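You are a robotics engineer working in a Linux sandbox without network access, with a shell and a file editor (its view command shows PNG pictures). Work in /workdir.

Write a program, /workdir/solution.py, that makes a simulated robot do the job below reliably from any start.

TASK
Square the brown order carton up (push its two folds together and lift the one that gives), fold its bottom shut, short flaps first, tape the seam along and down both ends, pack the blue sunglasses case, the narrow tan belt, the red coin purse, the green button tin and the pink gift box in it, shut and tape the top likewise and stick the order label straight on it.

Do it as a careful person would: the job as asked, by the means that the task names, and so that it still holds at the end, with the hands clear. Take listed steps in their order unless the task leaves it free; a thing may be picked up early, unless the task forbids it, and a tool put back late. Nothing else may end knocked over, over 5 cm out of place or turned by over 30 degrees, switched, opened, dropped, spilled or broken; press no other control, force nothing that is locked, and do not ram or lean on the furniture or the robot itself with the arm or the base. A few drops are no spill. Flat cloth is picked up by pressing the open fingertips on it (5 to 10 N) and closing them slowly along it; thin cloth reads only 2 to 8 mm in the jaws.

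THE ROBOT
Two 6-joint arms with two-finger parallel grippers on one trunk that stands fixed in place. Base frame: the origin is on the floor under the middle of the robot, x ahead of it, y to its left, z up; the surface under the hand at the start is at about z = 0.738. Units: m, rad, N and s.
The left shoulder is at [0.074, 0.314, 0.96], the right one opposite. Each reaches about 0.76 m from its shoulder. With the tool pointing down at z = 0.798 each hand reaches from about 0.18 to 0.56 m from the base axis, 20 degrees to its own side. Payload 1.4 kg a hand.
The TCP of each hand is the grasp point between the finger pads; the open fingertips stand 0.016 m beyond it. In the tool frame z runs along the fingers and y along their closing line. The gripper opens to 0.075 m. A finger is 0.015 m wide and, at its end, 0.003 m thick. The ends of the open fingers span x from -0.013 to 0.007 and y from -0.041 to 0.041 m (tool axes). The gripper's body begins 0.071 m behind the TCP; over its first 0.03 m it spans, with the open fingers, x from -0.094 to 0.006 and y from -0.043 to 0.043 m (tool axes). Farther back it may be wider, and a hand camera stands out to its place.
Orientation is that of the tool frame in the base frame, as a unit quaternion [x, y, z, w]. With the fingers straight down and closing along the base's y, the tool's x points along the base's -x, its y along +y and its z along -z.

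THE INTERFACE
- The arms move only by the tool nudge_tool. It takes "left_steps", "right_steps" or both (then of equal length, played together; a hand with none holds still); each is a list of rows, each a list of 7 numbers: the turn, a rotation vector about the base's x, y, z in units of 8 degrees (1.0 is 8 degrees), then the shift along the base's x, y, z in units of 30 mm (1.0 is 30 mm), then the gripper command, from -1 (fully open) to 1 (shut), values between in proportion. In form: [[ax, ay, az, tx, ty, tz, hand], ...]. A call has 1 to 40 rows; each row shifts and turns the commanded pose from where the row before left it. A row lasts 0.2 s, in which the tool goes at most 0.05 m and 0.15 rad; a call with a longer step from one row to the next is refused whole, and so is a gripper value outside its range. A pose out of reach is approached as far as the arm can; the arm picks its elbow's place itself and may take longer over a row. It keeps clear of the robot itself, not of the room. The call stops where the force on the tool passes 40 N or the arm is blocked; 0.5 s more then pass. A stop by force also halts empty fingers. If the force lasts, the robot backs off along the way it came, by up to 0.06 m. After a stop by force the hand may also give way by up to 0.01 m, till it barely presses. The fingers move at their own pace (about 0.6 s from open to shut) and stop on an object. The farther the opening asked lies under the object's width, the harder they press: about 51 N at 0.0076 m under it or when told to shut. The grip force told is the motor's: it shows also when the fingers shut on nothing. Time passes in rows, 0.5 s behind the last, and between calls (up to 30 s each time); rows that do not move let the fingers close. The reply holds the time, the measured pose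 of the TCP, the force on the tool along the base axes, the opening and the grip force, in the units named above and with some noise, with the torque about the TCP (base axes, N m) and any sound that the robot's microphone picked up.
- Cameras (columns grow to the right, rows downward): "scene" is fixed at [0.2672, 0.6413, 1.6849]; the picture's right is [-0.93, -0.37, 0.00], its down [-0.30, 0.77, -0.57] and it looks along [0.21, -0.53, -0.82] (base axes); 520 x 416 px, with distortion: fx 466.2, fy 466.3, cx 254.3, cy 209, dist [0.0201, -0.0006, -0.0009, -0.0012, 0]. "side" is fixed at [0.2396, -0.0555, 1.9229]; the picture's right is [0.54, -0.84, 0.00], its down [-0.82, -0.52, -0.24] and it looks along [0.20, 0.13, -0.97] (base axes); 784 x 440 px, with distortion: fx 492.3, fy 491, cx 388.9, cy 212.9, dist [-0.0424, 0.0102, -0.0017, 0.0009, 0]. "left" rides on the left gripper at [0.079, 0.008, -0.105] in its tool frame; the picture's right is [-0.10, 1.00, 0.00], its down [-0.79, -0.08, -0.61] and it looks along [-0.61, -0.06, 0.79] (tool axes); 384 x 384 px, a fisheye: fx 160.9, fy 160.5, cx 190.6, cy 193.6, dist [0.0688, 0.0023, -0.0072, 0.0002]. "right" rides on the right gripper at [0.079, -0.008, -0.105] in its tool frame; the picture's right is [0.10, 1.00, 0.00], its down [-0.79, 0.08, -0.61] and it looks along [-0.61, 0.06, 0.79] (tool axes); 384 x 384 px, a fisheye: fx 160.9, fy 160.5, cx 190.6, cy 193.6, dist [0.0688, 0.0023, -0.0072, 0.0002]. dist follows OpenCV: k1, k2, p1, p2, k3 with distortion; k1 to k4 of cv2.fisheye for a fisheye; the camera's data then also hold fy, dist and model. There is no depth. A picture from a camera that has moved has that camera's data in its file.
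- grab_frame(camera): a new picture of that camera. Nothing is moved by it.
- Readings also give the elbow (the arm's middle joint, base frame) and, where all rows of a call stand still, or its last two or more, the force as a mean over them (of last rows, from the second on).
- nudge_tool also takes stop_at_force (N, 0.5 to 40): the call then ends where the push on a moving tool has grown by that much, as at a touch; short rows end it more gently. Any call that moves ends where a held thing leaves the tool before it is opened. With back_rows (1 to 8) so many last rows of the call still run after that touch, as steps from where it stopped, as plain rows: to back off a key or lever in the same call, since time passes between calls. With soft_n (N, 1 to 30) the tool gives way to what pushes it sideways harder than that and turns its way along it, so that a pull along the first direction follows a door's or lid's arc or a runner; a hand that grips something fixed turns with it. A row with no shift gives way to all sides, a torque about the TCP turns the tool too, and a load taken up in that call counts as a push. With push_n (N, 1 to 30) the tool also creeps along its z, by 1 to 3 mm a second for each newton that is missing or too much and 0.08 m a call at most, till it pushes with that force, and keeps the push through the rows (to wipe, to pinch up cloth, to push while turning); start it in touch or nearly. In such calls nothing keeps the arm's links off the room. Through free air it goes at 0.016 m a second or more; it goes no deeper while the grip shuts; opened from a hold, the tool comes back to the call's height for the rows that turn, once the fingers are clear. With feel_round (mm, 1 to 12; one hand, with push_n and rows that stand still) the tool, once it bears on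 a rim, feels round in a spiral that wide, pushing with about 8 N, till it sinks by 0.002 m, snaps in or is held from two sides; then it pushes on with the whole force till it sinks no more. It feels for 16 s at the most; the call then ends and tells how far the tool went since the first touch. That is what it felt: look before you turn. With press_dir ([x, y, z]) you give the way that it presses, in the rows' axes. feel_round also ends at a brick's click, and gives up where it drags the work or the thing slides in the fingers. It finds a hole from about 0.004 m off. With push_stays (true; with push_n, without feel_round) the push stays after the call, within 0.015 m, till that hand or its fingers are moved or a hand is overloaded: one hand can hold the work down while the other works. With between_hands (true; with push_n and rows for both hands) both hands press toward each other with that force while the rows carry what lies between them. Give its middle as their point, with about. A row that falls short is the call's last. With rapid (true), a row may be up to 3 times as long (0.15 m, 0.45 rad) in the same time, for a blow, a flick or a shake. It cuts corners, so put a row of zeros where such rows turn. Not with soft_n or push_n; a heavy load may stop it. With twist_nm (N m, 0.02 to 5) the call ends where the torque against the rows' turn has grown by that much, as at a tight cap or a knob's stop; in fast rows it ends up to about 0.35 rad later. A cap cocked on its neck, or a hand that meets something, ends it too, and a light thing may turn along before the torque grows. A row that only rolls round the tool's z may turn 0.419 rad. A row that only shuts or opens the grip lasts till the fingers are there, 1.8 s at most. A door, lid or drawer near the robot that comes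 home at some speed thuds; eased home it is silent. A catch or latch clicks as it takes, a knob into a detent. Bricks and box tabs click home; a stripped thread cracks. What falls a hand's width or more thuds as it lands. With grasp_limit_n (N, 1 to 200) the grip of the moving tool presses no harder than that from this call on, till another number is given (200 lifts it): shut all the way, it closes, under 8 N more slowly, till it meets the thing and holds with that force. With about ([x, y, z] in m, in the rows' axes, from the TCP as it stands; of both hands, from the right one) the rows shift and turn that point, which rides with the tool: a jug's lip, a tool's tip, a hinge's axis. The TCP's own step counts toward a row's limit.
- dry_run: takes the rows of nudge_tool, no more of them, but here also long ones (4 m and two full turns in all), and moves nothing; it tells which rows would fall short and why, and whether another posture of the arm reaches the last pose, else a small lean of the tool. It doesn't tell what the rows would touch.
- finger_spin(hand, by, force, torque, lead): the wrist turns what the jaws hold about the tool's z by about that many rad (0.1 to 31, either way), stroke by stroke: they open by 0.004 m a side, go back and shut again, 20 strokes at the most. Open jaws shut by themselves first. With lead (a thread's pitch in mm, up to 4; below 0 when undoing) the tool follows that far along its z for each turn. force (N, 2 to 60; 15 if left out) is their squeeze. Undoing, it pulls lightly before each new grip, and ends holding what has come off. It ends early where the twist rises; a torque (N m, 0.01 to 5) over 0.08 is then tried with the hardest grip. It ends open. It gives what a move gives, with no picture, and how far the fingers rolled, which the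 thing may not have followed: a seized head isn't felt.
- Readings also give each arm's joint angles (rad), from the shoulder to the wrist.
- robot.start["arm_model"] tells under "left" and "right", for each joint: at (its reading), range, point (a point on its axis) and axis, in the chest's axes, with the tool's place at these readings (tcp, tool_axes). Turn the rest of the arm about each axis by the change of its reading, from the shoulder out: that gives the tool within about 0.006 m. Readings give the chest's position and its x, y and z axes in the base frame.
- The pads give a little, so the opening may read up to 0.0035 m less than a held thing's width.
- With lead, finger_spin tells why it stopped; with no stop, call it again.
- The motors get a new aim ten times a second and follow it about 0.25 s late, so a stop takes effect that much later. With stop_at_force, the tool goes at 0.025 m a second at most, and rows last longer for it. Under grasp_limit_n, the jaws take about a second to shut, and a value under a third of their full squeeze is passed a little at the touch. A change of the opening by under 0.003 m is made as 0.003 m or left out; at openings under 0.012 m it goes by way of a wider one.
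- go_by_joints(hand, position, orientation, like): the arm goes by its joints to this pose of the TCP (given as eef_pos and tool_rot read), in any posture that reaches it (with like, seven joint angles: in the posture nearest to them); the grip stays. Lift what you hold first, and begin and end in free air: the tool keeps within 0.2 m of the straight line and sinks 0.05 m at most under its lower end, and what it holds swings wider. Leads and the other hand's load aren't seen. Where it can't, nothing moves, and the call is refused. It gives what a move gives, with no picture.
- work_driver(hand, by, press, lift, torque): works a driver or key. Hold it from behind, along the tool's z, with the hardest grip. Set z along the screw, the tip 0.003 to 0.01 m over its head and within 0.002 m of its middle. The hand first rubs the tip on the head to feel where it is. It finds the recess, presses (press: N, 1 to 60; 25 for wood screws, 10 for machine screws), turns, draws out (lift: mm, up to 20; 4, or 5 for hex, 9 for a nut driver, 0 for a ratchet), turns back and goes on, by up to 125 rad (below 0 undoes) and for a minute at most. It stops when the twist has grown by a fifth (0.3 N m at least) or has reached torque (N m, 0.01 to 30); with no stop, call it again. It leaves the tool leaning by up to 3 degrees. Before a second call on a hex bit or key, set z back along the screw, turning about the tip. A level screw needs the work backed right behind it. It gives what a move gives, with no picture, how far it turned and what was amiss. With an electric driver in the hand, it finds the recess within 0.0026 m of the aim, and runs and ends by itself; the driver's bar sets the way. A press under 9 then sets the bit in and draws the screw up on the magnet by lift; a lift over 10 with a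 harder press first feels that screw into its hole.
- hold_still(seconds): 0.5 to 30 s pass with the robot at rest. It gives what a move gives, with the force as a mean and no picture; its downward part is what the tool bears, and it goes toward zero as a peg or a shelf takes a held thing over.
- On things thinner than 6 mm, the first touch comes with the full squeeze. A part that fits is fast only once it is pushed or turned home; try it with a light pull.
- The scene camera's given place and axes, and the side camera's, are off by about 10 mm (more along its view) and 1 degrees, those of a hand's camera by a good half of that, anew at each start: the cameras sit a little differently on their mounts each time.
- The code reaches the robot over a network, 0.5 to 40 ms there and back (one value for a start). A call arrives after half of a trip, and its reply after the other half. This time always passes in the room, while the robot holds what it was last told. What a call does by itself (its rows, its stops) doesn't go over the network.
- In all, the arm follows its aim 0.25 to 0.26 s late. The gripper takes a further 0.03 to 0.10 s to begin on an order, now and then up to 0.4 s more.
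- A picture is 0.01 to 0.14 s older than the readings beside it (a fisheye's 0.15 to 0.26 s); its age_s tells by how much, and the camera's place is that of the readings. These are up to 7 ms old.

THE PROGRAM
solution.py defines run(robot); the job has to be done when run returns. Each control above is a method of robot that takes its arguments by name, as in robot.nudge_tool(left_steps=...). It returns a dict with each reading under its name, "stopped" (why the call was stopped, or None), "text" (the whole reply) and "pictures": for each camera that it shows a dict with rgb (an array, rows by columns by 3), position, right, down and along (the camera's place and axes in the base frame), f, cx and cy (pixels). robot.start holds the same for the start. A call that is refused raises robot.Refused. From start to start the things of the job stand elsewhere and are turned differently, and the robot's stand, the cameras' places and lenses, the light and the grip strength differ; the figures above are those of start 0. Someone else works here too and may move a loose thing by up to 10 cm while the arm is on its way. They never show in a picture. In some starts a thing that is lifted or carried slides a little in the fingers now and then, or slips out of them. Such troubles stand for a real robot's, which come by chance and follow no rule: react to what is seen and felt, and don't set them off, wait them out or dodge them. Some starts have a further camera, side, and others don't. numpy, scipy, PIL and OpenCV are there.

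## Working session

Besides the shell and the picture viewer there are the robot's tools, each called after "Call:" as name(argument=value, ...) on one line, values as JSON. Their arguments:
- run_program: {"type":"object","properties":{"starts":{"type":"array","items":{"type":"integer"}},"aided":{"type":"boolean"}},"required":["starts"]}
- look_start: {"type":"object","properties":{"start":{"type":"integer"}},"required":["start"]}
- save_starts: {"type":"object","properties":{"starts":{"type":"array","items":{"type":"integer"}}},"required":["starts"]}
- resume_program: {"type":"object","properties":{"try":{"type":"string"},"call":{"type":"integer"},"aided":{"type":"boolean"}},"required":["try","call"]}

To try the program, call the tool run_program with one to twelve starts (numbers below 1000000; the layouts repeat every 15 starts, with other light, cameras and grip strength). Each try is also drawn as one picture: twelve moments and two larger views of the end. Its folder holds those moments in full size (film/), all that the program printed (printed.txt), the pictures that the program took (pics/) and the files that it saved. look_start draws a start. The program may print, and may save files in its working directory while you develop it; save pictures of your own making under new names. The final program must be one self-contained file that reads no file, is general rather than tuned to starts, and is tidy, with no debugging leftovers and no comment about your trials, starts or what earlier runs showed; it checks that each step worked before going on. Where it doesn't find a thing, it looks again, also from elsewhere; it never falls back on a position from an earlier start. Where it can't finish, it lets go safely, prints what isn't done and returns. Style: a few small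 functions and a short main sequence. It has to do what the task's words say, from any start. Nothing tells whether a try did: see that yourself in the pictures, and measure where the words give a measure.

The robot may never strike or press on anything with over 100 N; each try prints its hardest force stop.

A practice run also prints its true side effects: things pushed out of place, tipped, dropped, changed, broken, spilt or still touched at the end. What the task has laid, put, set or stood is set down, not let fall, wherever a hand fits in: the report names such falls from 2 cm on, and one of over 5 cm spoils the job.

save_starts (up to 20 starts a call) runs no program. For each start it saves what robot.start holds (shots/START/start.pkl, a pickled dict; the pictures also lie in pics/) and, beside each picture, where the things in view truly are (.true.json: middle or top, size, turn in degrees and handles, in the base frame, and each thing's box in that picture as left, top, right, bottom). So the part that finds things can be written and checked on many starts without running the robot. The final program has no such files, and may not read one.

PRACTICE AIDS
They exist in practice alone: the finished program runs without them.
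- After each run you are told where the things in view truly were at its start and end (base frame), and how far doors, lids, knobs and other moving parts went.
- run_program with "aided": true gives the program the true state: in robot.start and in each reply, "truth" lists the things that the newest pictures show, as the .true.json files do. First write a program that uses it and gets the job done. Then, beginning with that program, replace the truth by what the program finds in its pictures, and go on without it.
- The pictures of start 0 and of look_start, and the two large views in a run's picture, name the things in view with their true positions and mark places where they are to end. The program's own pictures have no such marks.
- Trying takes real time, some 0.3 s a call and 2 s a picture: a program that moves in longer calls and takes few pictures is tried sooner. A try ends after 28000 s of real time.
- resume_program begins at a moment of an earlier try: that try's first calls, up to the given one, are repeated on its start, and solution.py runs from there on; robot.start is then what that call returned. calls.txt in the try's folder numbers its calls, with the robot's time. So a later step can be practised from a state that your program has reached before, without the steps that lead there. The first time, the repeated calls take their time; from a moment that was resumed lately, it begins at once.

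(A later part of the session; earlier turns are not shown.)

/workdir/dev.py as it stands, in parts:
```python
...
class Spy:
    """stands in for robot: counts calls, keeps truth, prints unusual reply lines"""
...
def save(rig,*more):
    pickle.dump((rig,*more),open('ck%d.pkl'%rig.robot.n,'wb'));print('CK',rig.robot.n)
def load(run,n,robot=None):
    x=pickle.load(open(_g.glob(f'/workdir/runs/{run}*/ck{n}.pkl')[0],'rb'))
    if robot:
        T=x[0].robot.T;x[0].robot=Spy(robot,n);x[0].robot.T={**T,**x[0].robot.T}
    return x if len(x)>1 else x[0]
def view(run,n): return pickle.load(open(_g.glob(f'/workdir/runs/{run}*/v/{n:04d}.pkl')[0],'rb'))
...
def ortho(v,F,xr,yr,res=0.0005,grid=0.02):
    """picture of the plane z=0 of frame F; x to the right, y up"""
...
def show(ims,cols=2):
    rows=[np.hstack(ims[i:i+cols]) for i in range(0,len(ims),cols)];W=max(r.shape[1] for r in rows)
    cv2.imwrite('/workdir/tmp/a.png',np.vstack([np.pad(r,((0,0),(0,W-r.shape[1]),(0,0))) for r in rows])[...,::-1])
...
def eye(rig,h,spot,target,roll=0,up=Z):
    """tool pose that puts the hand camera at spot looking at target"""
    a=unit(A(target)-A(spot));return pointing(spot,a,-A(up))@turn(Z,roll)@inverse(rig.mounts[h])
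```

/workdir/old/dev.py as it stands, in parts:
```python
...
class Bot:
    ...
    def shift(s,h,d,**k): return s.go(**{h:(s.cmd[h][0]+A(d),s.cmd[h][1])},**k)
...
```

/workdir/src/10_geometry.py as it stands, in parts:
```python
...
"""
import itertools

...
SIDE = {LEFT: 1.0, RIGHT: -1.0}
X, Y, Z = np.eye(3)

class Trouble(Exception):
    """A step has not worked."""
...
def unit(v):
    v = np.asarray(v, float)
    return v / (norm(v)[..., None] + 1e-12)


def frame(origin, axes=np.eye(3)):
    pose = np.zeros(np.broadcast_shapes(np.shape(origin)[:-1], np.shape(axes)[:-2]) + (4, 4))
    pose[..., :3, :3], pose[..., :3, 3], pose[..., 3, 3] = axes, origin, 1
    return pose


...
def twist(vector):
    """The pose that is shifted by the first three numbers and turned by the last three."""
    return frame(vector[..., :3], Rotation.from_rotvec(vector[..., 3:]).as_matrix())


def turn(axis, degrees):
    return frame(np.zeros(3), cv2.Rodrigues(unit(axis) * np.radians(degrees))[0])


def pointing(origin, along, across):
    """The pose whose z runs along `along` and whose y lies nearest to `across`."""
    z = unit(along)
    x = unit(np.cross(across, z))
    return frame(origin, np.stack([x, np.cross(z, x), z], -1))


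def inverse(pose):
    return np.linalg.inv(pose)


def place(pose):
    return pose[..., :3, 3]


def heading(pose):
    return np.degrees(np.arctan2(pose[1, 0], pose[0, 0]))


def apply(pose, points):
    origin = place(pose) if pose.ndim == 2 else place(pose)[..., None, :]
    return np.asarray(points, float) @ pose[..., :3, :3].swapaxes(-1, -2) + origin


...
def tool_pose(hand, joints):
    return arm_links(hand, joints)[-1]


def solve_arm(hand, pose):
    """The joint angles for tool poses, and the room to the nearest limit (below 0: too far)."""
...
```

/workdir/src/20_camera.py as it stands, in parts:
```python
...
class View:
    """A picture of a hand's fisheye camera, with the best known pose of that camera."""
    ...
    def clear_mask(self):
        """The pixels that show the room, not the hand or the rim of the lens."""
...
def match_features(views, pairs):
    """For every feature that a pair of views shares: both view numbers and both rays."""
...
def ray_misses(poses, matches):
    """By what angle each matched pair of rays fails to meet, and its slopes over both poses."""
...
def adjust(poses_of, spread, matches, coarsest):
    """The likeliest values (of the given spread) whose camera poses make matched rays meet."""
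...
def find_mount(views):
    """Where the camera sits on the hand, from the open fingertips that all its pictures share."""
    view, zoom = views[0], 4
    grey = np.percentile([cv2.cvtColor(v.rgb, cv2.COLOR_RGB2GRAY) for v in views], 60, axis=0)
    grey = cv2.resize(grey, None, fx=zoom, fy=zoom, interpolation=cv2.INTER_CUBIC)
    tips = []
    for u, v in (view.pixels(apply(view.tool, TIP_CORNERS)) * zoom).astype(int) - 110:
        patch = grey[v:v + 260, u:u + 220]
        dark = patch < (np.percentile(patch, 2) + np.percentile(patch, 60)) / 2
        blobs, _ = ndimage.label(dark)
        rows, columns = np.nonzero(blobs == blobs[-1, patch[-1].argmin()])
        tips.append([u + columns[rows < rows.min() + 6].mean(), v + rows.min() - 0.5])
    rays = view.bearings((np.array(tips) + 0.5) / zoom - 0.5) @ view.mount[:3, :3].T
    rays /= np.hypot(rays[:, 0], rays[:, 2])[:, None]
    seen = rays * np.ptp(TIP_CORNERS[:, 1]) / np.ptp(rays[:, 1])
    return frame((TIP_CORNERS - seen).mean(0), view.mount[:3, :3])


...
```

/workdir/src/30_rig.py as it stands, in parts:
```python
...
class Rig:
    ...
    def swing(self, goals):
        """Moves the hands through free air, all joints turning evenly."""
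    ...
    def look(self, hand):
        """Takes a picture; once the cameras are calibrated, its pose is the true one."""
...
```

View /workdir/tmp/a.png

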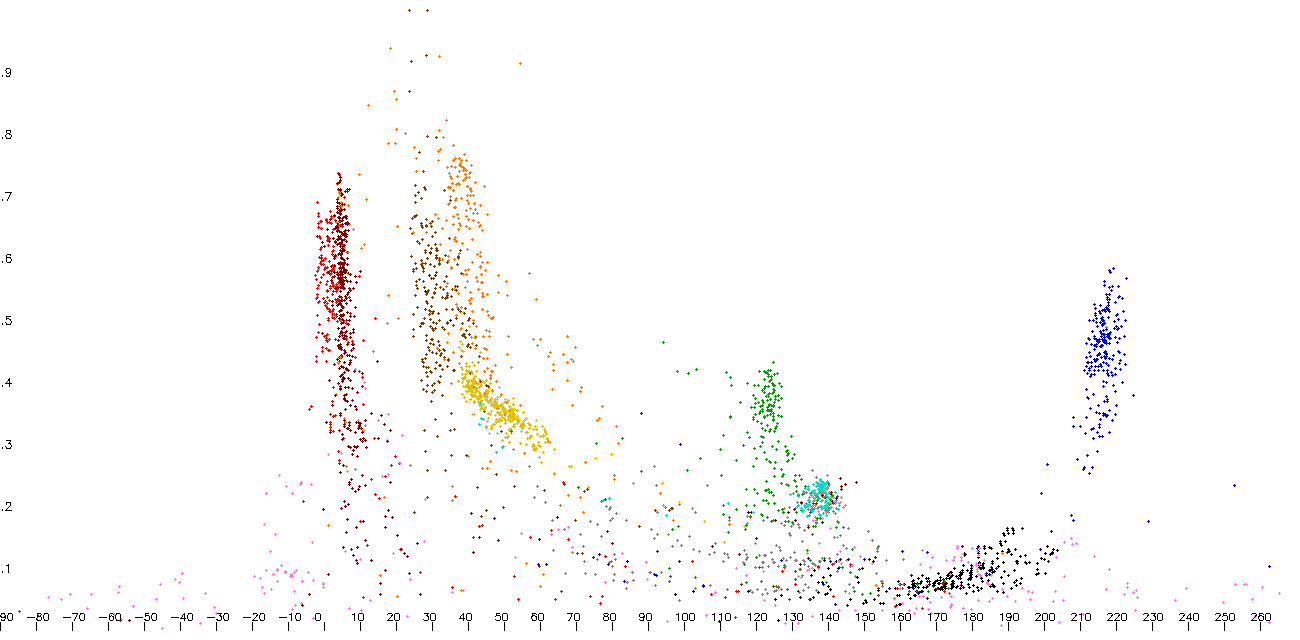

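```bash
cd /workdir; cat > tmp/t.py <<'E'
from dev import *
S=(15,16,17,20,21,22,24,25,26,28,29)
ims=[];ims2=[]
for s in S:
    rig=load('052_start%d'%s,25);T=rig.robot.T;z=T['cream picking tray']['foot_top_z'][0]
    F=lambda k:frame(T[k]['centre'])@turn(Z,T[k]['yaw'])
    for n in (27,28):
        v=view('052_start%d'%s,n)
        px=np.vstack([w.rgb[w.clear_mask()>0][::7] for w in rig.references if w.hand==v.hand]).astype(float)
        ref=np.median(px[(px[:,1]>1.05*px[:,0])&(px[:,1]>1.05*px[:,2])&(px[:,1]>90)],0)
        v.rgb=np.stack([np.interp(v.rgb[...,c],[0,ref[c],255],[0,t,255]) for c,t in enumerate((150,180,155))],-1).astype(np.uint8)
        if n==27: ims.append(ortho(v,F('cream picking tray')@shift(z=.015),(-.125,.1249),(-.15,.15),.00125,0))
        else: ims2.append(ortho(v,F('red tape gun')@turn(Z,-90),(-.07,.2799),(-.2,.22),.00175,0))
show(ims+[ims[0]*0]+ims2,6)
E
./py tmp/t.py 2>&1 | tail -3
```

```text
(no output)
```

View /workdir/tmp/a.png

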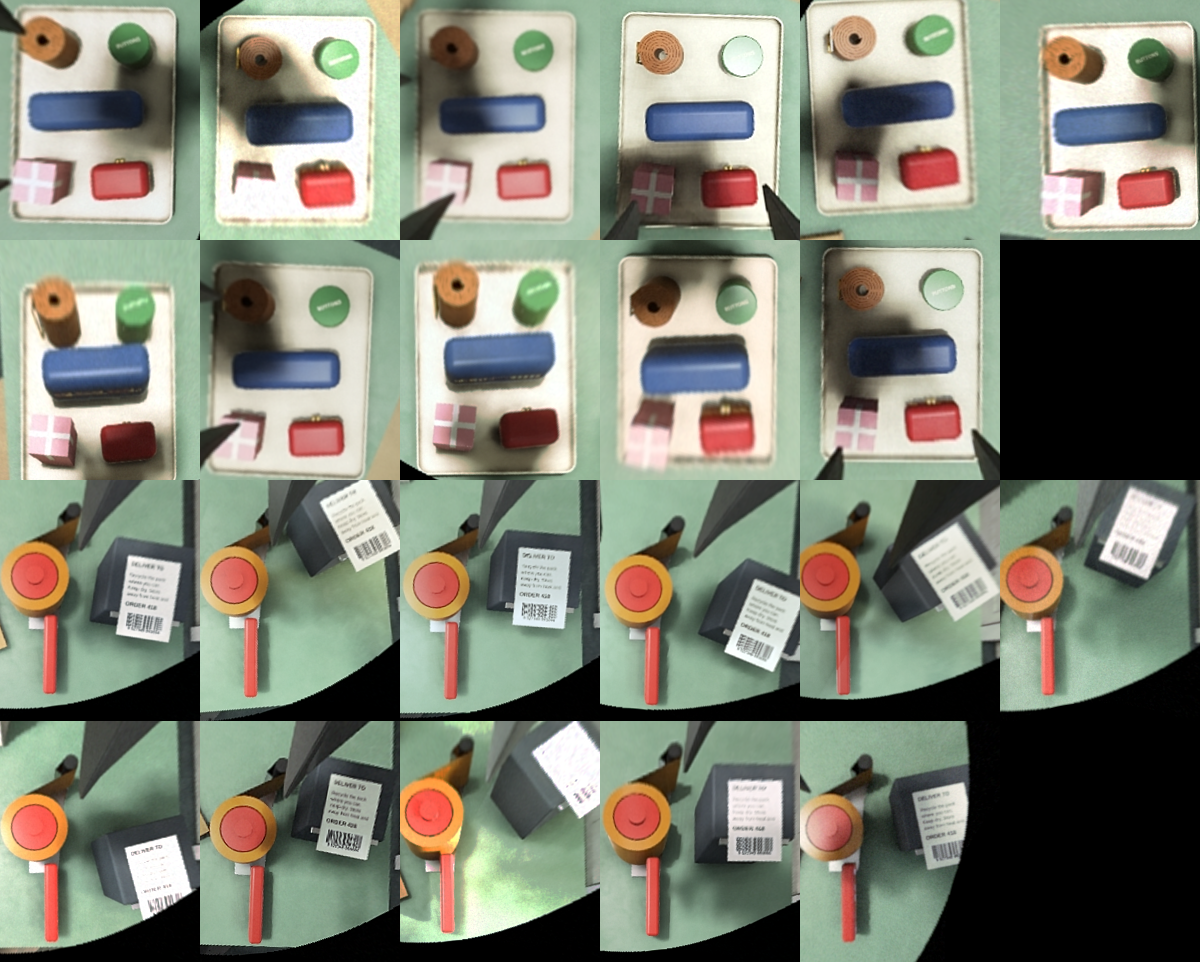

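```bash
cd /workdir; cat > src/25_things.py <<'E'
# ---------------------------------------------------------------- what things look like

# Hue (degrees), saturation and brightness, each from and to, once the table has its usual green.
COLOURS = {"table": (85, 175, 0.09, 0.35, 0.15, 1), "card": (15, 72, 0.2, 1, 0.1, 1),
           "white": (0, 360, 0, 0.12, 0.52, 1), "dark": (0, 360, 0, 0.5, 0, 0.48),
           "red": (340, 378, 0.3, 1, 0.12, 1), "amber": (18, 62, 0.45, 1, 0.15, 1),
           "tan": (10, 45, 0.33, 1, 0.15, 1), "green": (95, 160, 0.25, 1, 0.12, 1),
           "blue": (195, 255, 0.22, 1, 0.08, 1), "pink": (290, 368, 0.07, 0.55, 0.2, 1)}
TABLE_GREEN = (0.59, 0.71, 0.61)

LENGTH, WIDTH, WALL, FLAP, CARD = 0.24, 0.17, 0.102, 0.085, 0.004
OPEN, SHUT = (0, 0), (90, 90)
TRAY_FLOOR, FEEDER_HEIGHT, LABEL = 0.004, 0.075, np.array([0.114, 0.076])
GUN_HEIGHT, HANDLE_Y = 0.029, -0.017
ROLL, ROLLER, ROLLER_RADIUS = shift(0.04, 0.011), shift(0.1415, -0.05), 0.012
# Colour, plan (two sides or a diameter) and height, in the order of packing.
GOODS = {"sunglasses case": ("blue", (0.135, 0.048), 0.034), "belt": ("tan", (0.056,), 0.028),
         "coin purse": ("red", (0.072, 0.046), 0.024), "button tin": ("green", (0.051,), 0.023),
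         "gift box": ("pink", (0.048, 0.048), 0.03)}

# Blocks are (pose, size); marks are (colour, weight, points), a weight below 0 for "not this".
Shape = collections.namedtuple("Shape", "blocks marks")


def outline(plan, *heights, grown=0.0, count=6):
    """Points round a rectangle or a circle at each of the heights."""
    side = np.column_stack([np.linspace(-1, 1, count, endpoint=False), -np.ones(count)])
    ring = np.vstack([side, -side, side[:, ::-1] * [-1, 1], side[:, ::-1] * [1, -1]])
    ring = (unit(ring) if len(plan) == 1 else ring) * (np.array(plan) / 2 + grown)
    return np.vstack([np.insert(ring, 2, z, axis=1) for z in heights])


def flat_shape():
    plan = (WALL + 2 * FLAP, LENGTH + WIDTH)
    return Shape([(shift(z=CARD), (*plan, 2 * CARD))],
                 [("card", 1, outline(plan, CARD, grown=-0.003, count=10)),
                  ("card", -1, outline(plan, CARD, grown=0.012))])


def carton_shape(lower=OPEN, upper=OPEN):
    """Walls and flaps about the middle, x along the seam; each end's short and long flap angle."""
    plates = []
    for quarter in range(4):
        long = quarter % 2
        across, along = (WIDTH, LENGTH) if long else (LENGTH, WIDTH)
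        wall = turn(Z, 90 * quarter) @ shift((across + CARD) / 2) @ turn(Y, -90)
        plates.append((wall, (WALL, along, CARD)))
        for end, angles in ((1, upper), (-1, lower)):
            hinge = shift(end * (WALL / 2 - 0.005 * (not long))) @ turn(Y, -end * angles[long])
            plates.append((wall @ hinge @ shift(end * FLAP / 2), (FLAP, along, CARD)))
    edges = [apply(pose, outline(size[:2], 0, grown=-0.002, count=3)) for pose, size in plates]
    return Shape(plates, [("card", 1, np.vstack(edges))])


def good_shape(colour, plan, height):
    return Shape([(shift(z=height / 2), (plan[0], plan[-1], height))],
                 [(colour, 2, outline(plan, 0.005, height - 0.003, grown=-0.002)),
                  (colour, -1, outline(plan, height / 2, grown=0.02))])


def gun_shape():
    """The tape gun on its side, x from the handle to the head."""
    handle = shift(-0.0875, HANDLE_Y)
    return Shape([(handle, (0.131, 0.022, 0.03)), (ROLL, (0.1, 0.1, 0.056)),
                  (shift(0.122, -0.025), (0.064, 0.075, 0.056))],
                 [("red", 1, apply(handle, outline((0.131, 0.022), -0.01, 0.01, grown=-0.002))),
                  ("red", 1, apply(ROLL, outline((0.068,), 0.026))),
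                  ("amber", 1, apply(ROLL, outline((0.098,), 0.024)))])


def feeder_shape():
    """The feeder about its label's middle, x from the label's free end inward."""
    body, plan = shift(0.026), (0.118, 0.12)
    margin = outline(LABEL, 0, grown=0.003, count=10)
    return Shape([(body @ shift(z=-FEEDER_HEIGHT / 2), (*plan, FEEDER_HEIGHT))],
                 [("white", 2, outline(LABEL, 0, grown=-0.003, count=10)),
                  ("white", -1, margin[margin[:, 0] > -0.025]),
                  ("table", -1, apply(body, outline(plan, 0, -0.07, grown=-0.004))),
                  ("dark", 1, apply(body, outline(plan, -0.01, -0.06, grown=-0.006)))])


def tray_shape():
    plan = (0.21, 0.28)
    return Shape([(shift(z=0.006), (*plan, 0.012))],
                 [("table", -1, outline(plan, 0.008, grown=-0.008)),
                  ("card", -1, outline(plan, 0.008, grown=-0.015)),
                  ("table", 1, outline(plan, 0, grown=0.02))])


def board_shape():
    """The instruction board about the middle of its foot; it leans back along x."""
    face = turn(Y, -70) @ shift(0.25)
    foot = np.linspace((0, -0.2, 0), (0, 0.2, 0), 15)
    sides = np.array([(x, y, 0) for x in np.linspace(-0.24, -0.17, 4) for y in (-0.21, 0.21)])
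    return Shape([(face @ shift(z=-0.04), (0.5, 0.44, 0.08))],
                 [("white", 2, foot + [0.003, 0, 0.008]), ("table", 2, foot - 0.008 * X),
                  ("table", -1, apply(face, sides * [1, 0.95, 1])),
                  ("table", 1, apply(face, sides * [1, 1.07, 1]))])


def table_shape():
    """The table top about the middle of its near edge."""
    edge = np.linspace((0, -0.45, 0), (0, 0.45, 0), 30)
    return Shape([(shift(0.5, 0, -0.2), (1.0, 2.0, 0.4))],
                 [("table", 1, edge + 0.008 * X), ("table", -1, edge - 0.012 * X)])


# ---------------------------------------------------------------- finding things in pictures

def table_colour(views):
    pixels = np.vstack([view.rgb[view.clear > 0][::7] for view in views]).astype(float)
    green = (pixels[:, 1] > 1.05 * pixels[:, [0, 2]].max(1)) & (pixels[:, 1] > 80)
    if green.sum() < 200:
        raise Trouble(f"the {views[0].hand} camera does not show the table")
    return np.median(pixels[green], 0)


def colour_mask(view, colour):
    balanced = [np.interp(view.rgb[..., c], [0, view.green[c], 255], [0, TABLE_GREEN[c], 1])
                for c in range(3)]
    hsv = cv2.cvtColor(np.dstack(balanced).astype(np.float32), cv2.COLOR_RGB2HSV)
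    low, high = COLOURS[colour][::2], COLOURS[colour][1::2]
    hsv[..., 0] = (hsv[..., 0] - low[0]) % 360 + low[0]
    return ((hsv >= low) & (hsv <= high)).all(-1).astype(np.float32)


@functools.lru_cache(120)
def evidence(view, colour, wanted, blur):
    """For each pixel, how much it speaks for (up to 1) or against (down to -1) a mark on it."""
    if blur > 1:
        return cv2.GaussianBlur(evidence(view, colour, wanted, 1), None, blur)
    mask = colour_mask(view, colour)
    missing = cv2.GaussianBlur(1 - mask if wanted else mask, None, 0.9)
    return (1 - 2 * missing ** 2) * view.clear


def agreement(views, shape, poses, blur=1):
    """How well the pictures bear out each of the poses, from -1 to 1."""
    total = seen = 0
    for colour, weight, points in shape.marks:
        points = apply(poses, points)
        for view in views:
            pixels = view.pixels(points).astype(np.float32)
            found = cv2.remap(evidence(view, colour, weight > 0, blur), pixels, None,
                              cv2.INTER_LINEAR)
            total += abs(weight) * found.mean(-1)
            in_view = cv2.remap(view.clear, pixels, None, cv2.INTER_NEAREST).mean(-1)
            seen += abs(weight) * (0.85 * in_view + 0.15)
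    return total / seen


def vary(poses, spread, count):
    """Poses near the given ones; the spread is that of shift, turn and shear."""
    changes = RANDOM.uniform(-1, 1, (count, 7)) * spread
    poses, steps = poses[np.arange(count) % len(poses)], twist(changes[:, :6])
    shear = np.eye(3) + changes[:, 6, None, None] * np.outer(X, Y)
    return frame(place(poses) + place(steps), steps[:, :3, :3] @ poses[:, :3, :3] @ shear)


def on_table(reach, degrees, height=0.0, shear=0.0):
    """The spread of a thing that stands on a level surface."""
    return np.array([reach, reach, height, 0, 0, np.radians(degrees), shear])


def fit(views, shape, guess, spread, count=1500):
    """The pose within the spread of a guess that suits the pictures best, and how well."""
    poses = np.vstack([[guess], vary(np.array([guess]), spread, count)])
    spread = np.minimum(spread, [0.04, 0.04, 0.02, 0.3, 0.3, 0.4, 0.3])
    for scale in np.geomspace(1, 0.015, 22):
        blur = 6 if scale > 0.6 else 3 if scale > 0.2 else 1
        keep = int(3 + 25 * scale)
        best = poses[np.argsort(-agreement(views, shape, poses, blur))[:keep]]
        poses = np.vstack([best, vary(best, scale * spread, 40 + 5 * keep)])
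    return best[0], agreement(views, shape, best[:1])[0]


E
sed -i 's/^import itertools/import collections\nimport functools\nimport itertools/; s/^X, Y, Z = np.eye(3)/X, Y, Z = np.eye(3)\nRANDOM = np.random.default_rng(0)/' src/10_geometry.py
cat > tmp/vt.py <<'E'
from dev import *
S=(15,16,17,20,21,22,24,25,26,28,29)
NAMES={'sunglasses case':'blue sunglasses case','belt':'narrow tan belt','coin purse':'red coin purse','button tin':'green button tin','gift box':'pink gift box'}
def data(s):
    rig=load('052_start%d'%s,25);C=[view('052_start%d'%s,n) for n in(27,28,30,31)];R=rig.references
    for v in R+C: v.clear=v.clear_mask()
    for h in HANDS:
        g=table_colour([v for v in R if v.hand==h])
        for v in R+C:
            if v.hand==h:v.green=g
    return rig.robot.T,R,C
def err(r,F,sym=360): 
    p,a=r;return '%s %4.1f a%.2f'%(((place(p)-place(F))*1000).round().astype(int),(heading(p)-heading(F)+sym/2)%sym-sym/2,a)
if __name__=='__main__':
  for s in S[int(sys.argv[1])::2]:
    T,R,C=data(s);z=T['cream picking tray']['foot_top_z'][0];t0=time.time()
    F=lambda k:frame(T[k]['centre'])@turn(Z,T[k]['yaw'])
    t=T['back wall'];Cf=frame(t['pivot'][:2]+[z])@turn(Z,deg(np.arctan2(-t['axis'][1],-t['axis'][0])))@shift(0,.205,0)
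    r=fit(R,flat_shape(),shift(.45,.05,.74),on_table(.25,60,.025));zz=place(r[0])[2]
    o=['flat '+err(r,Cf)]
    r=fit(R,gun_shape(),shift(.5,-.35,zz+GUN_HEIGHT),on_table(.25,60),4000);o.append('gun '+err(r,F('red tape gun')))
    o.append('close '+err(fit(C[1::2],gun_shape(),r[0],on_table(.1,20)),F('red tape gun')))
    r=fit(R,feeder_shape(),shift(.5,-.5,zz+FEEDER_HEIGHT),on_table(.25,60),4000);o.append('lab '+err(r,F('order label')@turn(Z,90)))
    o.append('close '+err(fit(C[1::2],feeder_shape(),r[0],on_table(.1,20)),F('order label')@turn(Z,90)))
    r=fit(R,tray_shape(),shift(.5,.5,zz),on_table(.25,90));o.append('tray '+err(r,F('cream picking tray')@shift(z=-.006),180));tray=r[0]
    for nm,sh,g,sp in(('board',board_shape(),shift(.7,0,zz),on_table(.22,40)),('table',table_shape(),shift(.25,0,zz),on_table(.2,20)*[1,0,1,1,1,1,1])):
        p,a=fit(R,sh,g,sp);o.append('%s %s %.0f a%.2f'%(nm,place(p)[:2],heading(p),a))
    print(s,' | '.join(o),'%.0fs'%(time.time()-t0))
    print('    ',' | '.join(k[:4]+err(fit(C[::2],good_shape(*g),tray@shift(z=TRAY_FLOOR),on_table(.2,90),3000),F(NAMES[k])@shift(z=-g[2]/2),.01 if len(g[1])==1 else 90 if 'gift' in k else 180) for k,g in GOODS.items()),flush=True)
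E
./py tmp/vt.py 0 > tmp/o0 2>&1 & ./py tmp/vt.py 1 > tmp/o1 2>&1; wait; cat tmp/o0 tmp/o1
```

```text
15 flat [10 -5  5] -0.7 a0.75 | gun [ 3 -2  5]  0.6 a0.37 | close [ 5 -4  5] -1.9 a0.48 | lab [-3 -5  5]  1.4 a0.46 | close [ 3 -4  5] -0.8 a0.52 | tray [21 -6  5] -0.3 a0.73 | board [0.779 0.103] -4 a0.80 | table [0.327 0.   ] -2 a0.71 12s
     sung[ 28 -13   5] -6.9 a0.55 | belt[16 -8  5] -0.0 a0.82 | coin[19 -5  5] -4.2 a0.62 | butt[ 18 -13   5] -0.0 a0.64 | gift[-129  208    5] -30.2 a0.46
17 flat [-5 -9  0]  0.3 a0.75 | gun [-13  -3   0]  1.2 a0.38 | close [86 29  0] 16.0 a0.50 | lab [  99 -227    0] 94.1 a0.27 | close [ 330 -239    0] 92.2 a0.42 | tray [  2 -10   0] -0.5 a0.72 | board [ 0.663 -0.063] 0 a0.83 | table [0.218 0.   ] -2 a0.61 10s
     sung[  7 -12   0]  1.3 a0.43 | belt[  35 -123    0] -0.0 a0.67 | coin[  6 -10   0] -1.9 a0.50 | butt[ 1 -9  1]  0.0 a0.72 | gift[  3 -15   0]  1.5 a0.54
21 flat [ 6 15  6]  3.4 a0.70 | gun [11 22  6]  0.6 a0.36 | close [1 7 6] -2.6 a0.48 | lab [24 29  6]  0.8 a0.48 | close [12 16  6]  1.5 a0.56 | tray [-15  16   6]  1.6 a0.66 | board [0.732 0.183] -3 a0.75 | table [0.303 0.   ] 8 a0.71 11s
     sung[-11  23   6]  2.6 a0.44 | belt[  50 -260    6] -0.0 a0.70 | coin[-9 22  6] -4.5 a0.55 | butt[-198  -55    6] -0.0 a0.44 | gift[-159  153    6] -23.0 a0.42
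24 flat [-9  1  0]  1.0 a0.81 | gun [-7  1  0]  1.8 a0.47 | close [75  7  0]  6.5 a0.55 | lab [-1 -1  0] -0.2 a0.52 | close [-3  1  0]  1.3 a0.72 | tray [-12   5   0]  1.6 a0.65 | board [0.836 0.257] -33 a0.38 | table [0.262 0.   ] -4 a0.63 11s
     sung[2 4 0]  3.4 a0.51 | belt[-206 -322    0]  0.0 a0.66 | coin[-12   5   0]  5.1 a0.56 | butt[-267  139    0]  0.0 a0.71 | gift[-3  5  0] -3.3 a0.47
26 flat [-1  2  6]  1.6 a0.69 | gun [-7  6  6]  0.7 a0.38 | close [-6  5  6] -0.0 a0.54 | lab [ 4 11  6]  0.1 a0.45 | close [2 8 6] -0.9 a0.53 | tray [-4  2  6] -0.8 a0.65 | board [0.798 0.052] -14 a0.66 | table [0.344 0.   ] -0 a0.60 11s
     sung[ 8 -2  6]  4.5 a0.56 | belt[-149 -290    6]  0.0 a0.63 | coin[-3 -2  6]  7.1 a0.61 | butt[8 2 5]  0.0 a0.66 | gift[-1  1  6] -3.9 a0.50
29 flat [-5  0  2]  0.8 a0.71 | gun [-4  5  2]  1.5 a0.47 | close [-12   1   2] -0.4 a0.36 | lab [-2  4  2]  1.9 a0.53 | close [-4  4  2]  0.6 a0.73 | tray [-8  2  2] -0.9 a0.83 | board [ 0.707 -0.164] 7 a0.79 | table [0.247 0.   ] -5 a0.71 11s
     sung[-1  5  2] -1.4 a0.48 | belt[ -12 -119    2] -0.0 a0.63 | coin[-1  2  2] -4.7 a0.59 | butt[-122 -140    2]  0.0 a0.28 | gift[ 5 -3  2]  1.0 a0.62
16 flat [ 0 -6  2]  0.8 a0.65 | gun [-7 -2  2] -0.1 a0.35 | close [-6 -2  2] -1.0 a0.18 | lab [-3  0  1] -1.2 a0.46 | close [-2  0  1]  0.4 a0.71 | tray [ 2 -9  2] -0.7 a0.75 | board [ 0.659 -0.161] 8 a0.62 | table [0.241 0.   ] -7 a0.48 12s
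     sung[13 -5  2] -3.0 a0.51 | belt[ 3 -7  2]  0.0 a0.81 | coin[ 19 -10   2] -39.5 a0.73 | butt[ 8 -4  2]  0.0 a0.63 | gift[-166 -134    1] -25.1 a0.47
20 flat [-7 -6  0] -1.1 a0.79 | gun [-20  -6   0]  1.3 a0.39 | close [-22 -11   0] -1.7 a0.47 | lab [   5 -125    0] 108.4 a0.36 | close [ -23 -241    0] -163.9 a0.56 | tray [ 1 -6  0] -2.5 a0.74 | board [0.712 0.013] 5 a0.80 | table [0.258 0.   ] 3 a0.75 10s
     sung[ 5 -3  0] -1.7 a0.54 | belt[-1 -2  0] -0.0 a0.79 | coin[  9 -22   0] -77.0 a0.75 | butt[ 165 -159    0] -0.0 a0.45 | gift[100  20   0] 18.4 a0.68
22 flat [-5  3  0]  1.7 a0.74 | gun [1 5 0]  0.7 a0.40 | close [-2  3  0] -0.5 a0.44 | lab [0 7 0] -0.2 a0.44 | close [2 7 0]  0.3 a0.60 | tray [-10   5   0]  1.2 a0.65 | board [ 0.744 -0.009] -24 a0.70 | table [0.306 0.   ] -5 a0.60 11s
     sung[-3  6  0]  2.3 a0.51 | belt[-14  11   0] -0.0 a0.78 | coin[-11   9   0] -0.0 a0.57 | butt[-6  3  0] -0.0 a0.64 | gift[-178  140    0] -17.3 a0.46
25 flat [  5 -16   0] -2.7 a0.73 | gun [-16 -15   0] -1.9 a0.51 | close [-17 -16   0] -2.7 a0.26 | lab [-17 -12   0] -2.1 a0.46 | close [-16 -13   0] -2.8 a0.66 | tray [ 24 -11   0] -0.2 a0.68 | board [0.682 0.218] 1 a0.44 | table [0.235 0.   ] -1 a0.62 11s
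     sung[ 28 -16   0] -1.2 a0.52 | belt[18 -9  0] -0.0 a0.87 | coin[ 28 -12   0] -1.9 a0.55 | butt[20 -6  0] -0.0 a0.80 | gift[ 23 -17   0] -4.2 a0.48
28 flat [ 4 -8  2]  0.4 a0.79 | gun [-2 -4  2]  0.1 a0.34 | close [-9 -8  2] -1.8 a0.64 | lab [-6 -4  2]  1.4 a0.48 | close [-5 -3  2] -0.6 a0.65 | tray [ 14 -10   2] -1.5 a0.74 | board [0.822 0.282] -8 a0.50 | table [0.358 0.   ] -2 a0.87 11s
     sung[27 -7  2] -0.9 a0.48 | belt[11 -9  2] -0.0 a0.72 | coin[36 -8  2] 85.1 a0.57 | butt[-98  39   2]  0.0 a0.28 | gift[-267  163    2] -20.7 a0.31
```

```bash
cd /workdir; cat > tmp/t.py <<'E'
from vt import *
for s in S:
    rig=load('052_start%d'%s,25)
    print(s,rig.reading['chest position'],rig.reading['chest axes'][0],deg(rig.offsets[LEFT]).round(1),deg(rig.offsets[RIGHT]).round(1))
    pl=A([solve_arm(v.hand,v.tool)[0]-v.joints-rig.offsets[v.hand] for v in rig.references])
    m=match_features(rig.references,itertools.combinations(range(16),2));miss,_=ray_misses(A([v.pose for v in rig.references]),m);x=(m[0]<8)&(m[1]>=8)
    print('    play',deg(pl.std(0)).round(2),'n',len(miss),'inl',(abs(miss)<.004).mean().round(2),'cross',x.sum(),(abs(miss[x])<.004).mean().round(2),np.median(abs(miss)).round(4))
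E
./py tmp/t.py; ls tmp old
```

```text
15 [-0.0, 0.0, 0.96] [1.0, 0.0, 0.0] [ 1.1 -0.1 -0.9 -2.1  1.2  1.7] [-0.8  0.5 -1.   0.3 -0.3  2.3]
    play [0.14 0.07 0.09 0.16 0.19 0.41] n 2846 inl 0.58 cross 1426 0.59 0.0024
16 [0.0001, -0.0001, 0.96] [1.0, 0.0, 0.0] [ 0.1  0.6 -0.7 -0.9 -2.   0.7] [-0.2  0.5 -0.5  0.2  0.5  1.9]
    play [0.13 0.06 0.09 0.15 0.18 0.33] n 2487 inl 0.5 cross 1291 0.48 0.0039
17 [-0.0001, 0.0002, 0.96] [1.0, 0.0, 0.0] [ 0.9  0.5 -0.1 -0.4 -0.5  2.5] [-0.7  0.8  0.4  0.9 -0.4 -2.6]
    play [0.12 0.05 0.08 0.13 0.16 0.29] n 2581 inl 0.58 cross 1405 0.58 0.0023
20 [-0.0001, -0.0001, 0.9598] [1.0, 0.0, 0.0] [ 2.5  0.1 -0.   0.1  3.1 -5.8] [-0.4  0.4  0.9  2.8  1.7  1. ]
    play [0.12 0.08 0.08 0.13 0.13 0.29] n 2134 inl 0.51 cross 1158 0.51 0.0036
21 [0.0001, 0.0001, 0.96] [1.0, 0.0, 0.0] [-2.3  0.8 -1.   1.  -0.9  0.8] [ 2.1  0.1 -2.5 -3.9 -0.6  0.6]
    play [0.17 0.09 0.11 0.17 0.26 0.34] n 2585 inl 0.48 cross 1291 0.46 0.0048
22 [-0.0001, 0.0001, 0.96] [1.0, 0.0, 0.0] [-1.3  1.   0.1  1.9 -1.5  0.9] [ 1.2  0.2  0.4 -0.6  1.4 -0.1]
    play [0.12 0.06 0.06 0.09 0.2  0.25] n 2291 inl 0.54 cross 1210 0.53 0.0032
24 [-0.0001, -0.0003, 0.96] [1.0, 0.0, 0.0] [-0.4  0.5  0.5  2.   0.3 -2.1] [ 0.8  0.7 -0.   0.5  0.8 -4.1]
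    play [0.1  0.06 0.06 0.09 0.13 0.17] n 2407 inl 0.5 cross 1328 0.49 0.0038
25 [-0.0001, 0.0, 0.9599] [1.0, 0.0, 0.0] [ 2.3 -0.1 -0.3 -3.   0.4 -0.8] [-2.3  1.   0.4  1.8 -0.8 -5. ]
    play [0.14 0.1  0.13 0.17 0.19 0.4 ] n 2059 inl 0.54 cross 1033 0.55 0.0031
26 [-0.0001, 0.0001, 0.96] [1.0, 0.0, 0.0] [-1.5  0.9 -0.5  1.1 -3.6 -0.1] [ 0.8  0.2 -0.3 -0.8 -0.1 -2.9]
    play [0.19 0.07 0.09 0.16 0.26 0.38] n 2481 inl 0.52 cross 1317 0.52 0.0035
28 [-0.0001, -0.0, 0.9601] [1.0, 0.0, 0.0] [ 0.7 -0.  -0.4 -2.  -0.7 -1.7] [-1.1  0.2 -0.1  0.6 -1.2 -0.1]
    play [0.14 0.08 0.08 0.17 0.22 0.41] n 2591 inl 0.59 cross 1404 0.6 0.0022
29 [-0.0, -0.0, 0.96] [1.0, 0.0, 0.0] [0.2 0.4 0.4 1.1 1.7 1.3] [0.8 0.3 0.  1.6 0.7 0.7]
    play [0.17 0.07 0.1  0.15 0.2  0.35] n 2407 inl 0.55 cross 1198 0.55 0.0028
old:
ba.py
dev.py
feat.py
fitm.py
fitm2.py
geo.py
kin.py
tips.py

tmp:
a.png
b.png
c.png
expo.py
lay.py
med_left.png
med_right.png
o0
o1
s.py
s2.py
t.py
vt.py
```

```bash
cd /workdir; cat > tmp/t.py <<'E'
from vt import *
def cal2(views,sj,sb,sm=(.0005,.008),play=1):
    own = {hand: [v for v in views if v.hand == hand] for hand in HANDS}
    views = own[LEFT] + own[RIGHT]
    pivot = frame(TIP_CORNERS.mean(0))
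    def unpack(values):
        for hand, rows in zip(HANDS, values.reshape(2, -1, 6)):
            mount = pivot @ twist(rows[1]) @ inverse(pivot) @ seat[hand]
            joints = np.array([v.joints for v in own[hand]]) + rows[0] + rows[3:]
            yield rows[0], mount, frame(rows[2,:3])@tool_pose(hand, joints) @ mount
    spread = np.tile(np.r_[sj, [sm[0]] * 3, [sm[1]] * 3,[sb]*6,np.tile(JOINT_PLAY*play, 8)], 2)
    po=lambda v: np.vstack([poses for _, _, poses in unpack(v)])
    values, support = adjust(po,spread, matches, 0.06)
    miss=ray_misses(po(values),matches)[0]
    return values.reshape(2,-1,6),np.log1p((miss/.002)**2).sum()/4,((values/spread).reshape(2,-1,6)**2).sum(2).sum(0),po(values)
for s in (25,21,15,20):
    T,R,C=data(s);st0=pickle.load(open(f'shots/{s}/start.pkl','rb'));seat={}
    for h in HANDS:
        m=View(h,st0['pictures'][h],np.delete(st0[h+'_joint angles'],2),.075).mount
        vs=[copy.copy(v) for v in R if v.hand==h]
        for v in vs:v.mount=m
        seat[h]=find_mount(vs);print(h,'seat',dmm(m,seat[h]))
    matches = match_features(sorted(R,key=lambda v:v.hand), itertools.combinations(range(16), 2))
    for tag,a in(('now',([.03]*6,1e-6)),('tightJ1',([.004]+[.03]*5,1e-6)),('base',([.004]+[.03]*5,.01)),('mount',([.004]+[.03]*5,1e-6,(.005,.03)))):
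        v,c,p,P=cal2(R,*a)
        print(s,tag,'data %.1f'%c,'prior',p[:3].round(1),p[3:].sum().round(1),deg(v[:,0]).round(1).ravel(),(v[:,2,:3]*1000).round().ravel(),(v[:,1]*[1000,1000,1000,57,57,57]).round(1).ravel())
E
./py tmp/t.py
```

```text
left seat [1.  2.2 3.3] [ 0.  0. -0.]
right seat [-5.4  2.7  5.3] [-0. -0.  0.]
25 now data 1967.9 prior [17.8  4.5  0. ] 26.5 [ 2.4 -0.1 -0.3 -3.   0.4 -0.9 -2.3  1.1  0.3  1.8 -0.8 -5.1] [-0.  0. -0.  0. -0.  0.] [-0.1  0.1 -0.1 -0.4  0.4 -0.  -0.  -0.  -0.   0.4  0.6 -0.4]
25 tightJ1 data 2019.4 prior [14.9  4.7  0. ] 26.3 [ 0.1 -0.4  0.2 -3.1  0.4 -1.2 -0.1  1.4 -0.6  2.5 -0.9 -4.7] [-0.  0. -0.  0. -0.  0.] [-0.1  0.1 -0.1 -0.4  0.4 -0.  -0.   0.   0.   0.4  0.6 -0.3]
25 base data 1964.6 prior [14.1  4.6  3.5] 26.7 [ 0.1 -0.  -0.4 -2.9  0.4 -0.9 -0.   1.   0.4  1.8 -0.8 -5.1] [-13.   3.  -0.  13.  -3.   0.] [-0.1  0.1 -0.1 -0.4  0.4 -0.  -0.   0.  -0.   0.4  0.6 -0.4]
25 mount data 1998.7 prior [10.3  4.3  0. ] 23.9 [ 0.1 -1.1  0.9 -3.1  0.3 -0.7 -0.1  1.4 -0.7  2.6 -1.1 -2.7] [-0.  0. -0.  0. -0.  0.] [-3.1  2.1 -4.9 -0.7  0.4  0.5 -0.5 -1.8 -0.4  0.5  0.8 -2.5]
left seat [0.6 3.9 8.6] [0. 0. 0.]
right seat [-6.4  6.6 29.7] [0. 0. 0.]
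21 now data 2718.9 prior [12.2  4.4  0. ] 26.4 [-2.3  0.8 -1.1  1.  -0.8  0.8  2.1  0.1 -2.6 -3.9 -0.6  0.6] [ 0.  0.  0. -0. -0. -0.] [-0.   0.  -0.1 -0.8 -0.  -0.1 -0.2 -0.1 -0.1  0.1 -0.4  0.1]
21 tightJ1 data 2748.4 prior [12.   4.1  0. ] 28.8 [-0.1  1.  -2.1  1.9 -0.9  1.   0.1 -0.4 -1.7 -4.5 -0.6  0.4] [ 0.  0.  0. -0. -0. -0.] [ 0.1  0.   0.  -0.7 -0.1 -0.1 -0.2 -0.  -0.2  0.2 -0.4  0. ]
21 base data 2707.8 prior [9.  4.3 4.7] 24.8 [-0.   0.9 -0.6  0.5 -0.8  0.7  0.   0.3 -3.5 -3.3 -0.7  0.7] [ 13.   8.   3. -13.  -8.  -3.] [ 0.  -0.  -0.  -0.8 -0.  -0.  -0.2 -0.  -0.1  0.1 -0.4  0.1]
21 mount data 2692.1 prior [12.9  6.9  0. ] 21.4 [-0.1  0.9 -2.3  2.  -1.1  0.5  0.1 -1.1 -0.5 -4.8 -0.5  0.2] [ 0.  0.  0. -0. -0. -0.] [  0.1   0.7   0.6  -1.   -0.   -0.6  -7.4  -0.2 -10.2   0.2  -0.3   0.2]
left seat [-10.6  -1.5   5.2] [-0.  0.  0.]
right seat [-4.3  1.   1.5] [-0.  0.  0.]
15 now data 2373.7 prior [6.1 2.3 0. ] 24.1 [ 1.1 -0.1 -0.9 -2.1  1.1  1.7 -0.8  0.5 -1.   0.4 -0.3  2.3] [-0.  0. -0.  0. -0.  0.] [-0.1  0.1 -0.1 -0.4 -0.1 -0.2 -0.  -0.  -0.1  0.1  0.5  0.2]
15 tightJ1 data 2389.5 prior [6.3 2.4 0. ] 25.1 [ 0.2 -0.6 -0.5 -2.   1.   1.3 -0.1  0.9 -1.4  0.4 -0.3  2.4] [-0.  0. -0.  0. -0.  0.] [-0.1  0.1 -0.2 -0.4 -0.  -0.2 -0.  -0.  -0.   0.   0.4  0.2]
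15 base data 2371.0 prior [5.5 2.2 0.9] 24.3 [ 0.1 -0.1 -1.2 -1.9  1.1  1.6  0.1  0.5 -1.   0.4 -0.3  2.3] [-5.  5. -1.  5. -5.  1.] [-0.1  0.1 -0.1 -0.4 -0.1 -0.2  0.   0.  -0.1  0.1  0.5  0.2]
15 mount data 2382.9 prior [4.  1.9 0. ] 22.5 [ 0.1 -0.6 -0.3 -2.1  0.9  0.7 -0.1  0.6 -1.3  0.4 -0.4  1.4] [-0.  0.  0.  0. -0. -0.] [-1.6  0.7 -4.1 -0.7 -0.  -0.8 -1.   0.5  0.2  0.1  0.6  1.3]
left seat [1.7 3.  5. ] [ 0. -0.  0.]
right seat [-0.8  2.8 -1.8] [ 0.  0. -0.]
20 now data 2040.9 prior [21.   3.7  0. ] 14.0 [ 2.5  0.1  0.   0.1  3.1 -5.8 -0.4  0.4  0.9  2.8  1.7  0.9] [-0. -0. -0.  0.  0.  0.] [-0.   0.1 -0.  -0.4  0.2  0.4  0.   0.  -0.1  0.5 -0.5  0.1]
20 tightJ1 data 2092.8 prior [21.5  4.1  0. ] 12.1 [ 0.2 -0.2  0.8 -0.2  2.6 -6.3  0.1  0.7  0.3  3.1  1.5  0.7] [-0. -0. -0.  0.  0.  0.] [-0.   0.1 -0.  -0.4  0.3  0.4  0.   0.  -0.   0.5 -0.4  0.1]
20 base data 2050.9 prior [20.7  4.   1.6] 15.1 [ 0.2  0.5 -0.3 -0.   2.6 -6.2  0.2  0.5  0.7  2.9  1.5  0.6] [-8. -3. -0.  8.  3.  0.] [-0.1  0.1 -0.  -0.3  0.4  0.4  0.   0.  -0.1  0.5 -0.4  0. ]
20 mount data 2077.4 prior [12.9  5.4  0. ] 10.6 [ 0.2 -0.   1.  -0.7  2.5 -3.7  0.1  0.9  0.2  3.1  1.4  0.4] [-0. -0. -0.  0.  0.  0.] [-1.7  4.4 -3.4 -0.6  0.4  3.2 -0.1 -0.2 -1.1  0.6 -0.4  0.4]
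```

```bash
cd /workdir; cat > tmp/t.py <<'E'
from vt import *
for s in S+(4,):
    d=pickle.load(open(f'shots/{s}/start.pkl','rb'))
    print(s,*[((A(d[h+'_eef_pos'])-place(tool_pose(h,np.delete(d[h+'_joint angles'],2))))*1000).round(1) for h in HANDS],*[str(d['arm_model'][h])[:130] for h in HANDS[:1]])
ims=[]
for s in (21,25,15,20):
    T,R,C=data(s)
    for h in HANDS:
        vs=[v for v in R if v.hand==h];g=np.percentile([cv2.cvtColor(v.rgb,7) for v in vs],60,axis=0).astype(np.uint8)
        p=vs[0].pixels(apply(vs[0].tool,TIP_CORNERS));c=p.mean(0).astype(int)
        im=cv2.resize(cv2.cvtColor(g[c[1]-15:c[1]+25,c[0]-65:c[0]+65],8),None,fx=5,fy=5,interpolation=2)
        for q in (p-c+[65,15]+.5)*5: cv2.circle(im,tuple(q.astype(int)),2,(255,0,0),-1)
        ims.append(im)
show(ims)
E
./py tmp/t.py
```

```text
15 [-0.1 -0.2 -0.4] [ 0.2  0.3 -0.1] {'at': [-0.8416, 0.40474, 0.00017, 1.46485, 1.26397, 1.57638, -0.83549], 'range': [[-2.58309, 3.01942], [-1.53589, 2.05949], [0.0,
16 [-0.1 -0.7 -0.3] [-0.2  0.3  0.2] {'at': [-0.72047, 0.07906, 0.00017, 1.79978, 1.25908, 1.579, -0.71524], 'range': [[-2.58309, 3.01942], [-1.53589, 2.05949], [0.0, 
17 [ 0.4 -0.2  0.1] [-0.1 -0.1 -0.2] {'at': [-0.97564, 0.04416, 0.00017, 1.66295, 1.42925, 1.58319, -0.9718], 'range': [[-2.58309, 3.01942], [-1.53589, 2.05949], [0.0,
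20 [ 0.   0.  -0.2] [ 0.3  0.2 -0.4] {'at': [-0.90391, 0.04957, 0.00017, 1.62752, 1.45752, 1.57882, -0.89762], 'range': [[-2.58309, 3.01942], [-1.53589, 2.05949], [0.0
21 [ 0.2 -0.  -0.1] [-0.4  0.2 -0.1] {'at': [-1.08402, 0.3653, 0.00017, 1.48161, 1.28666, 1.579, -1.07896], 'range': [[-2.58309, 3.01942], [-1.53589, 2.05949], [0.0, 0
22 [-0.1 -0.1 -0.5] [ 0.6 -0.2 -0.2] {'at': [-0.85591, 0.06109, 0.00017, 1.60832, 1.46573, 1.57638, -0.85277], 'range': [[-2.58309, 3.01942], [-1.53589, 2.05949], [0.0
24 [-0.1 -0.1 -0.3] [-0.6  0.1  0.1] {'at': [-1.08367, 0.37926, 0.00017, 1.457, 1.29626, 1.57935, -1.07896], 'range': [[-2.58309, 3.01942], [-1.53589, 2.05949], [0.0, 
25 [ 0.4 -0.4  0.2] [ 0.4 -0.1  0.1] {'at': [-1.04318, 0.03648, 0.00017, 1.74027, 1.36363, 1.57935, -1.03812], 'range': [[-2.58309, 3.01942], [-1.53589, 2.05949], [0.0
26 [ 0.2  0.2 -0.1] [ 0.1 -0.5 -0. ] {'at': [-0.20054, 0.03368, 0.00017, 1.73241, 1.3727, 1.57464, -0.2063], 'range': [[-2.58309, 3.01942], [-1.53589, 2.05949], [0.0, 
28 [ 0.2 -0.4  0. ] [ 0.4 -0.1 -0.1] {'at': [-0.04294, -0.00855, 0.00017, 1.72229, 1.4289, 1.57673, -0.04974], 'range': [[-2.58309, 3.01942], [-1.53589, 2.05949], [0.0
29 [-0.1 -0.1  0.1] [ 0.  -0.1 -0.1] {'at': [-0.70372, 0.06789, 0.00017, 1.65597, 1.4118, 1.57882, -0.699], 'range': [[-2.58309, 3.01942], [-1.53589, 2.05949], [0.0, 0
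4 [-0.   0.2 -0.3] [-0.2  0.2 -0.1] {'at': [-1.05453, 0.38956, 0.00017, 1.44897, 1.29643, 1.58057, -1.04824], 'range': [[-2.58309, 3.01942], [-1.53589, 2.05949], [0.0
```

View /workdir/tmp/a.png

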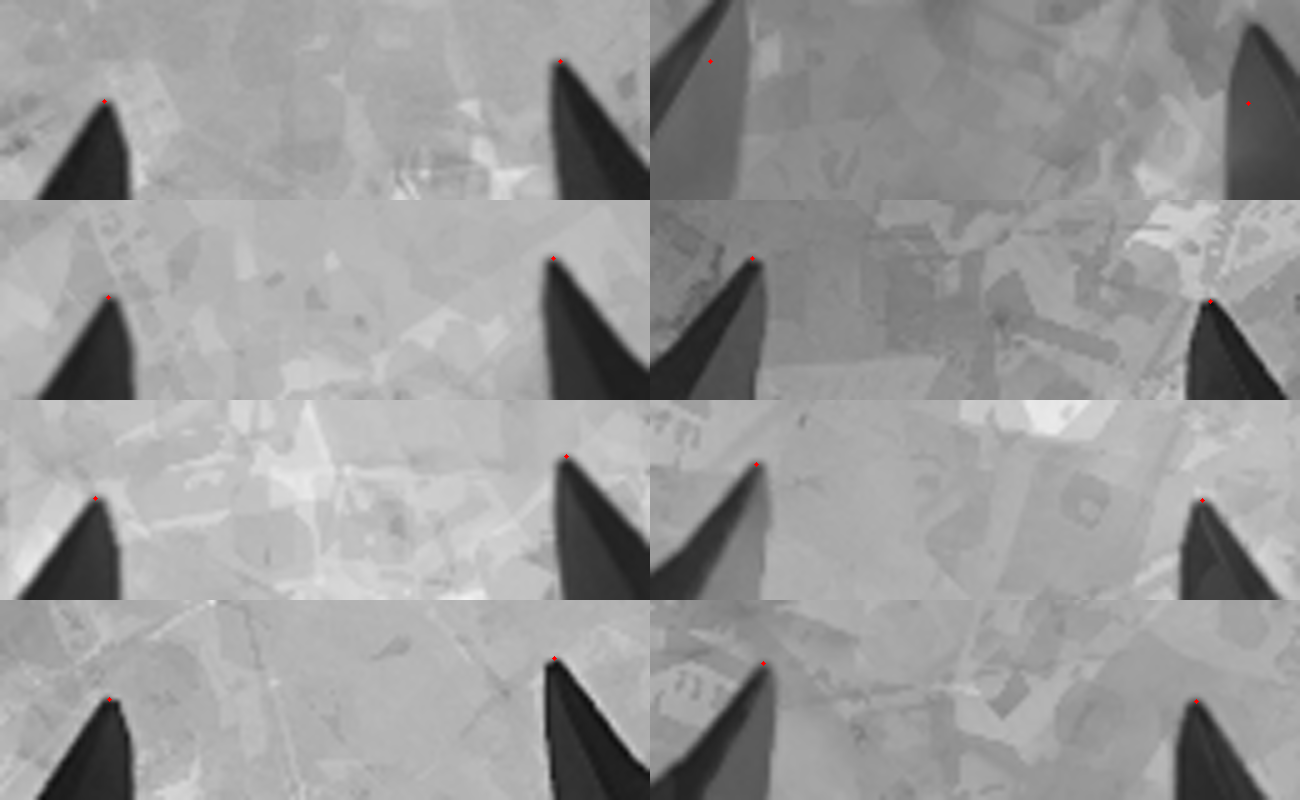

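```bash
cd /workdir; python3 - <<'E'
p='src/20_camera.py';s=open(p).read()
s=s.replace("rows, columns = np.nonzero(blobs == blobs[-1, patch[-1].argmin()])","rows, columns = np.nonzero(blobs == np.bincount(blobs[dark]).argmax())")
open(p,'w').write(s)
E
cat > solution.py <<'E'
import sys; sys.path.insert(0,'/workdir')
from dev import *
MORE=[((.2,.62,1.0),(1,.3,-.8),30),((.35,.65,.95),(1,.2,-1),-50),((.55,.45,.95),(1,-.2,-.8),90),((.3,.42,.92),(0,0,-1),0),((.33,.2,.92),(0,-.3,-1),60),((.3,.15,1.1),(1,-.5,-1),-30),((.42,.3,1.2),(1,-.3,-.7),0),((.4,.22,.9),(.2,-1,-.4),60),((.4,.22,.9),(.4,-1,-.2),-60),((.45,.4,.9),(0,0,-1),-100),((.15,.55,1.1),(1,.2,-.5),-20),((.36,.25,.98),(.9,.5,-1),20)]
def run(robot):
    rig=Rig(Spy(robot));V=[];W=[]
    for spot, along, roll in SURVEY+MORE:
        mirror = {hand: np.array([1, SIDE[hand], 1]) for hand in HANDS}
        G={hand: pointing(spot * mirror[hand], along * mirror[hand], Y)@ turn(Z, roll * SIDE[hand]) for hand in HANDS}
        if solve_arm(LEFT,G[LEFT])[1]<.05: print('skip',spot);continue
        rig.swing(G)
        if len(W)<16: W+=[rig.look(h) for h in HANDS]
        time.sleep(.7);V+=[rig.look(h) for h in HANDS]
    save(rig,V,W)
E
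```

```text
(no output)
```

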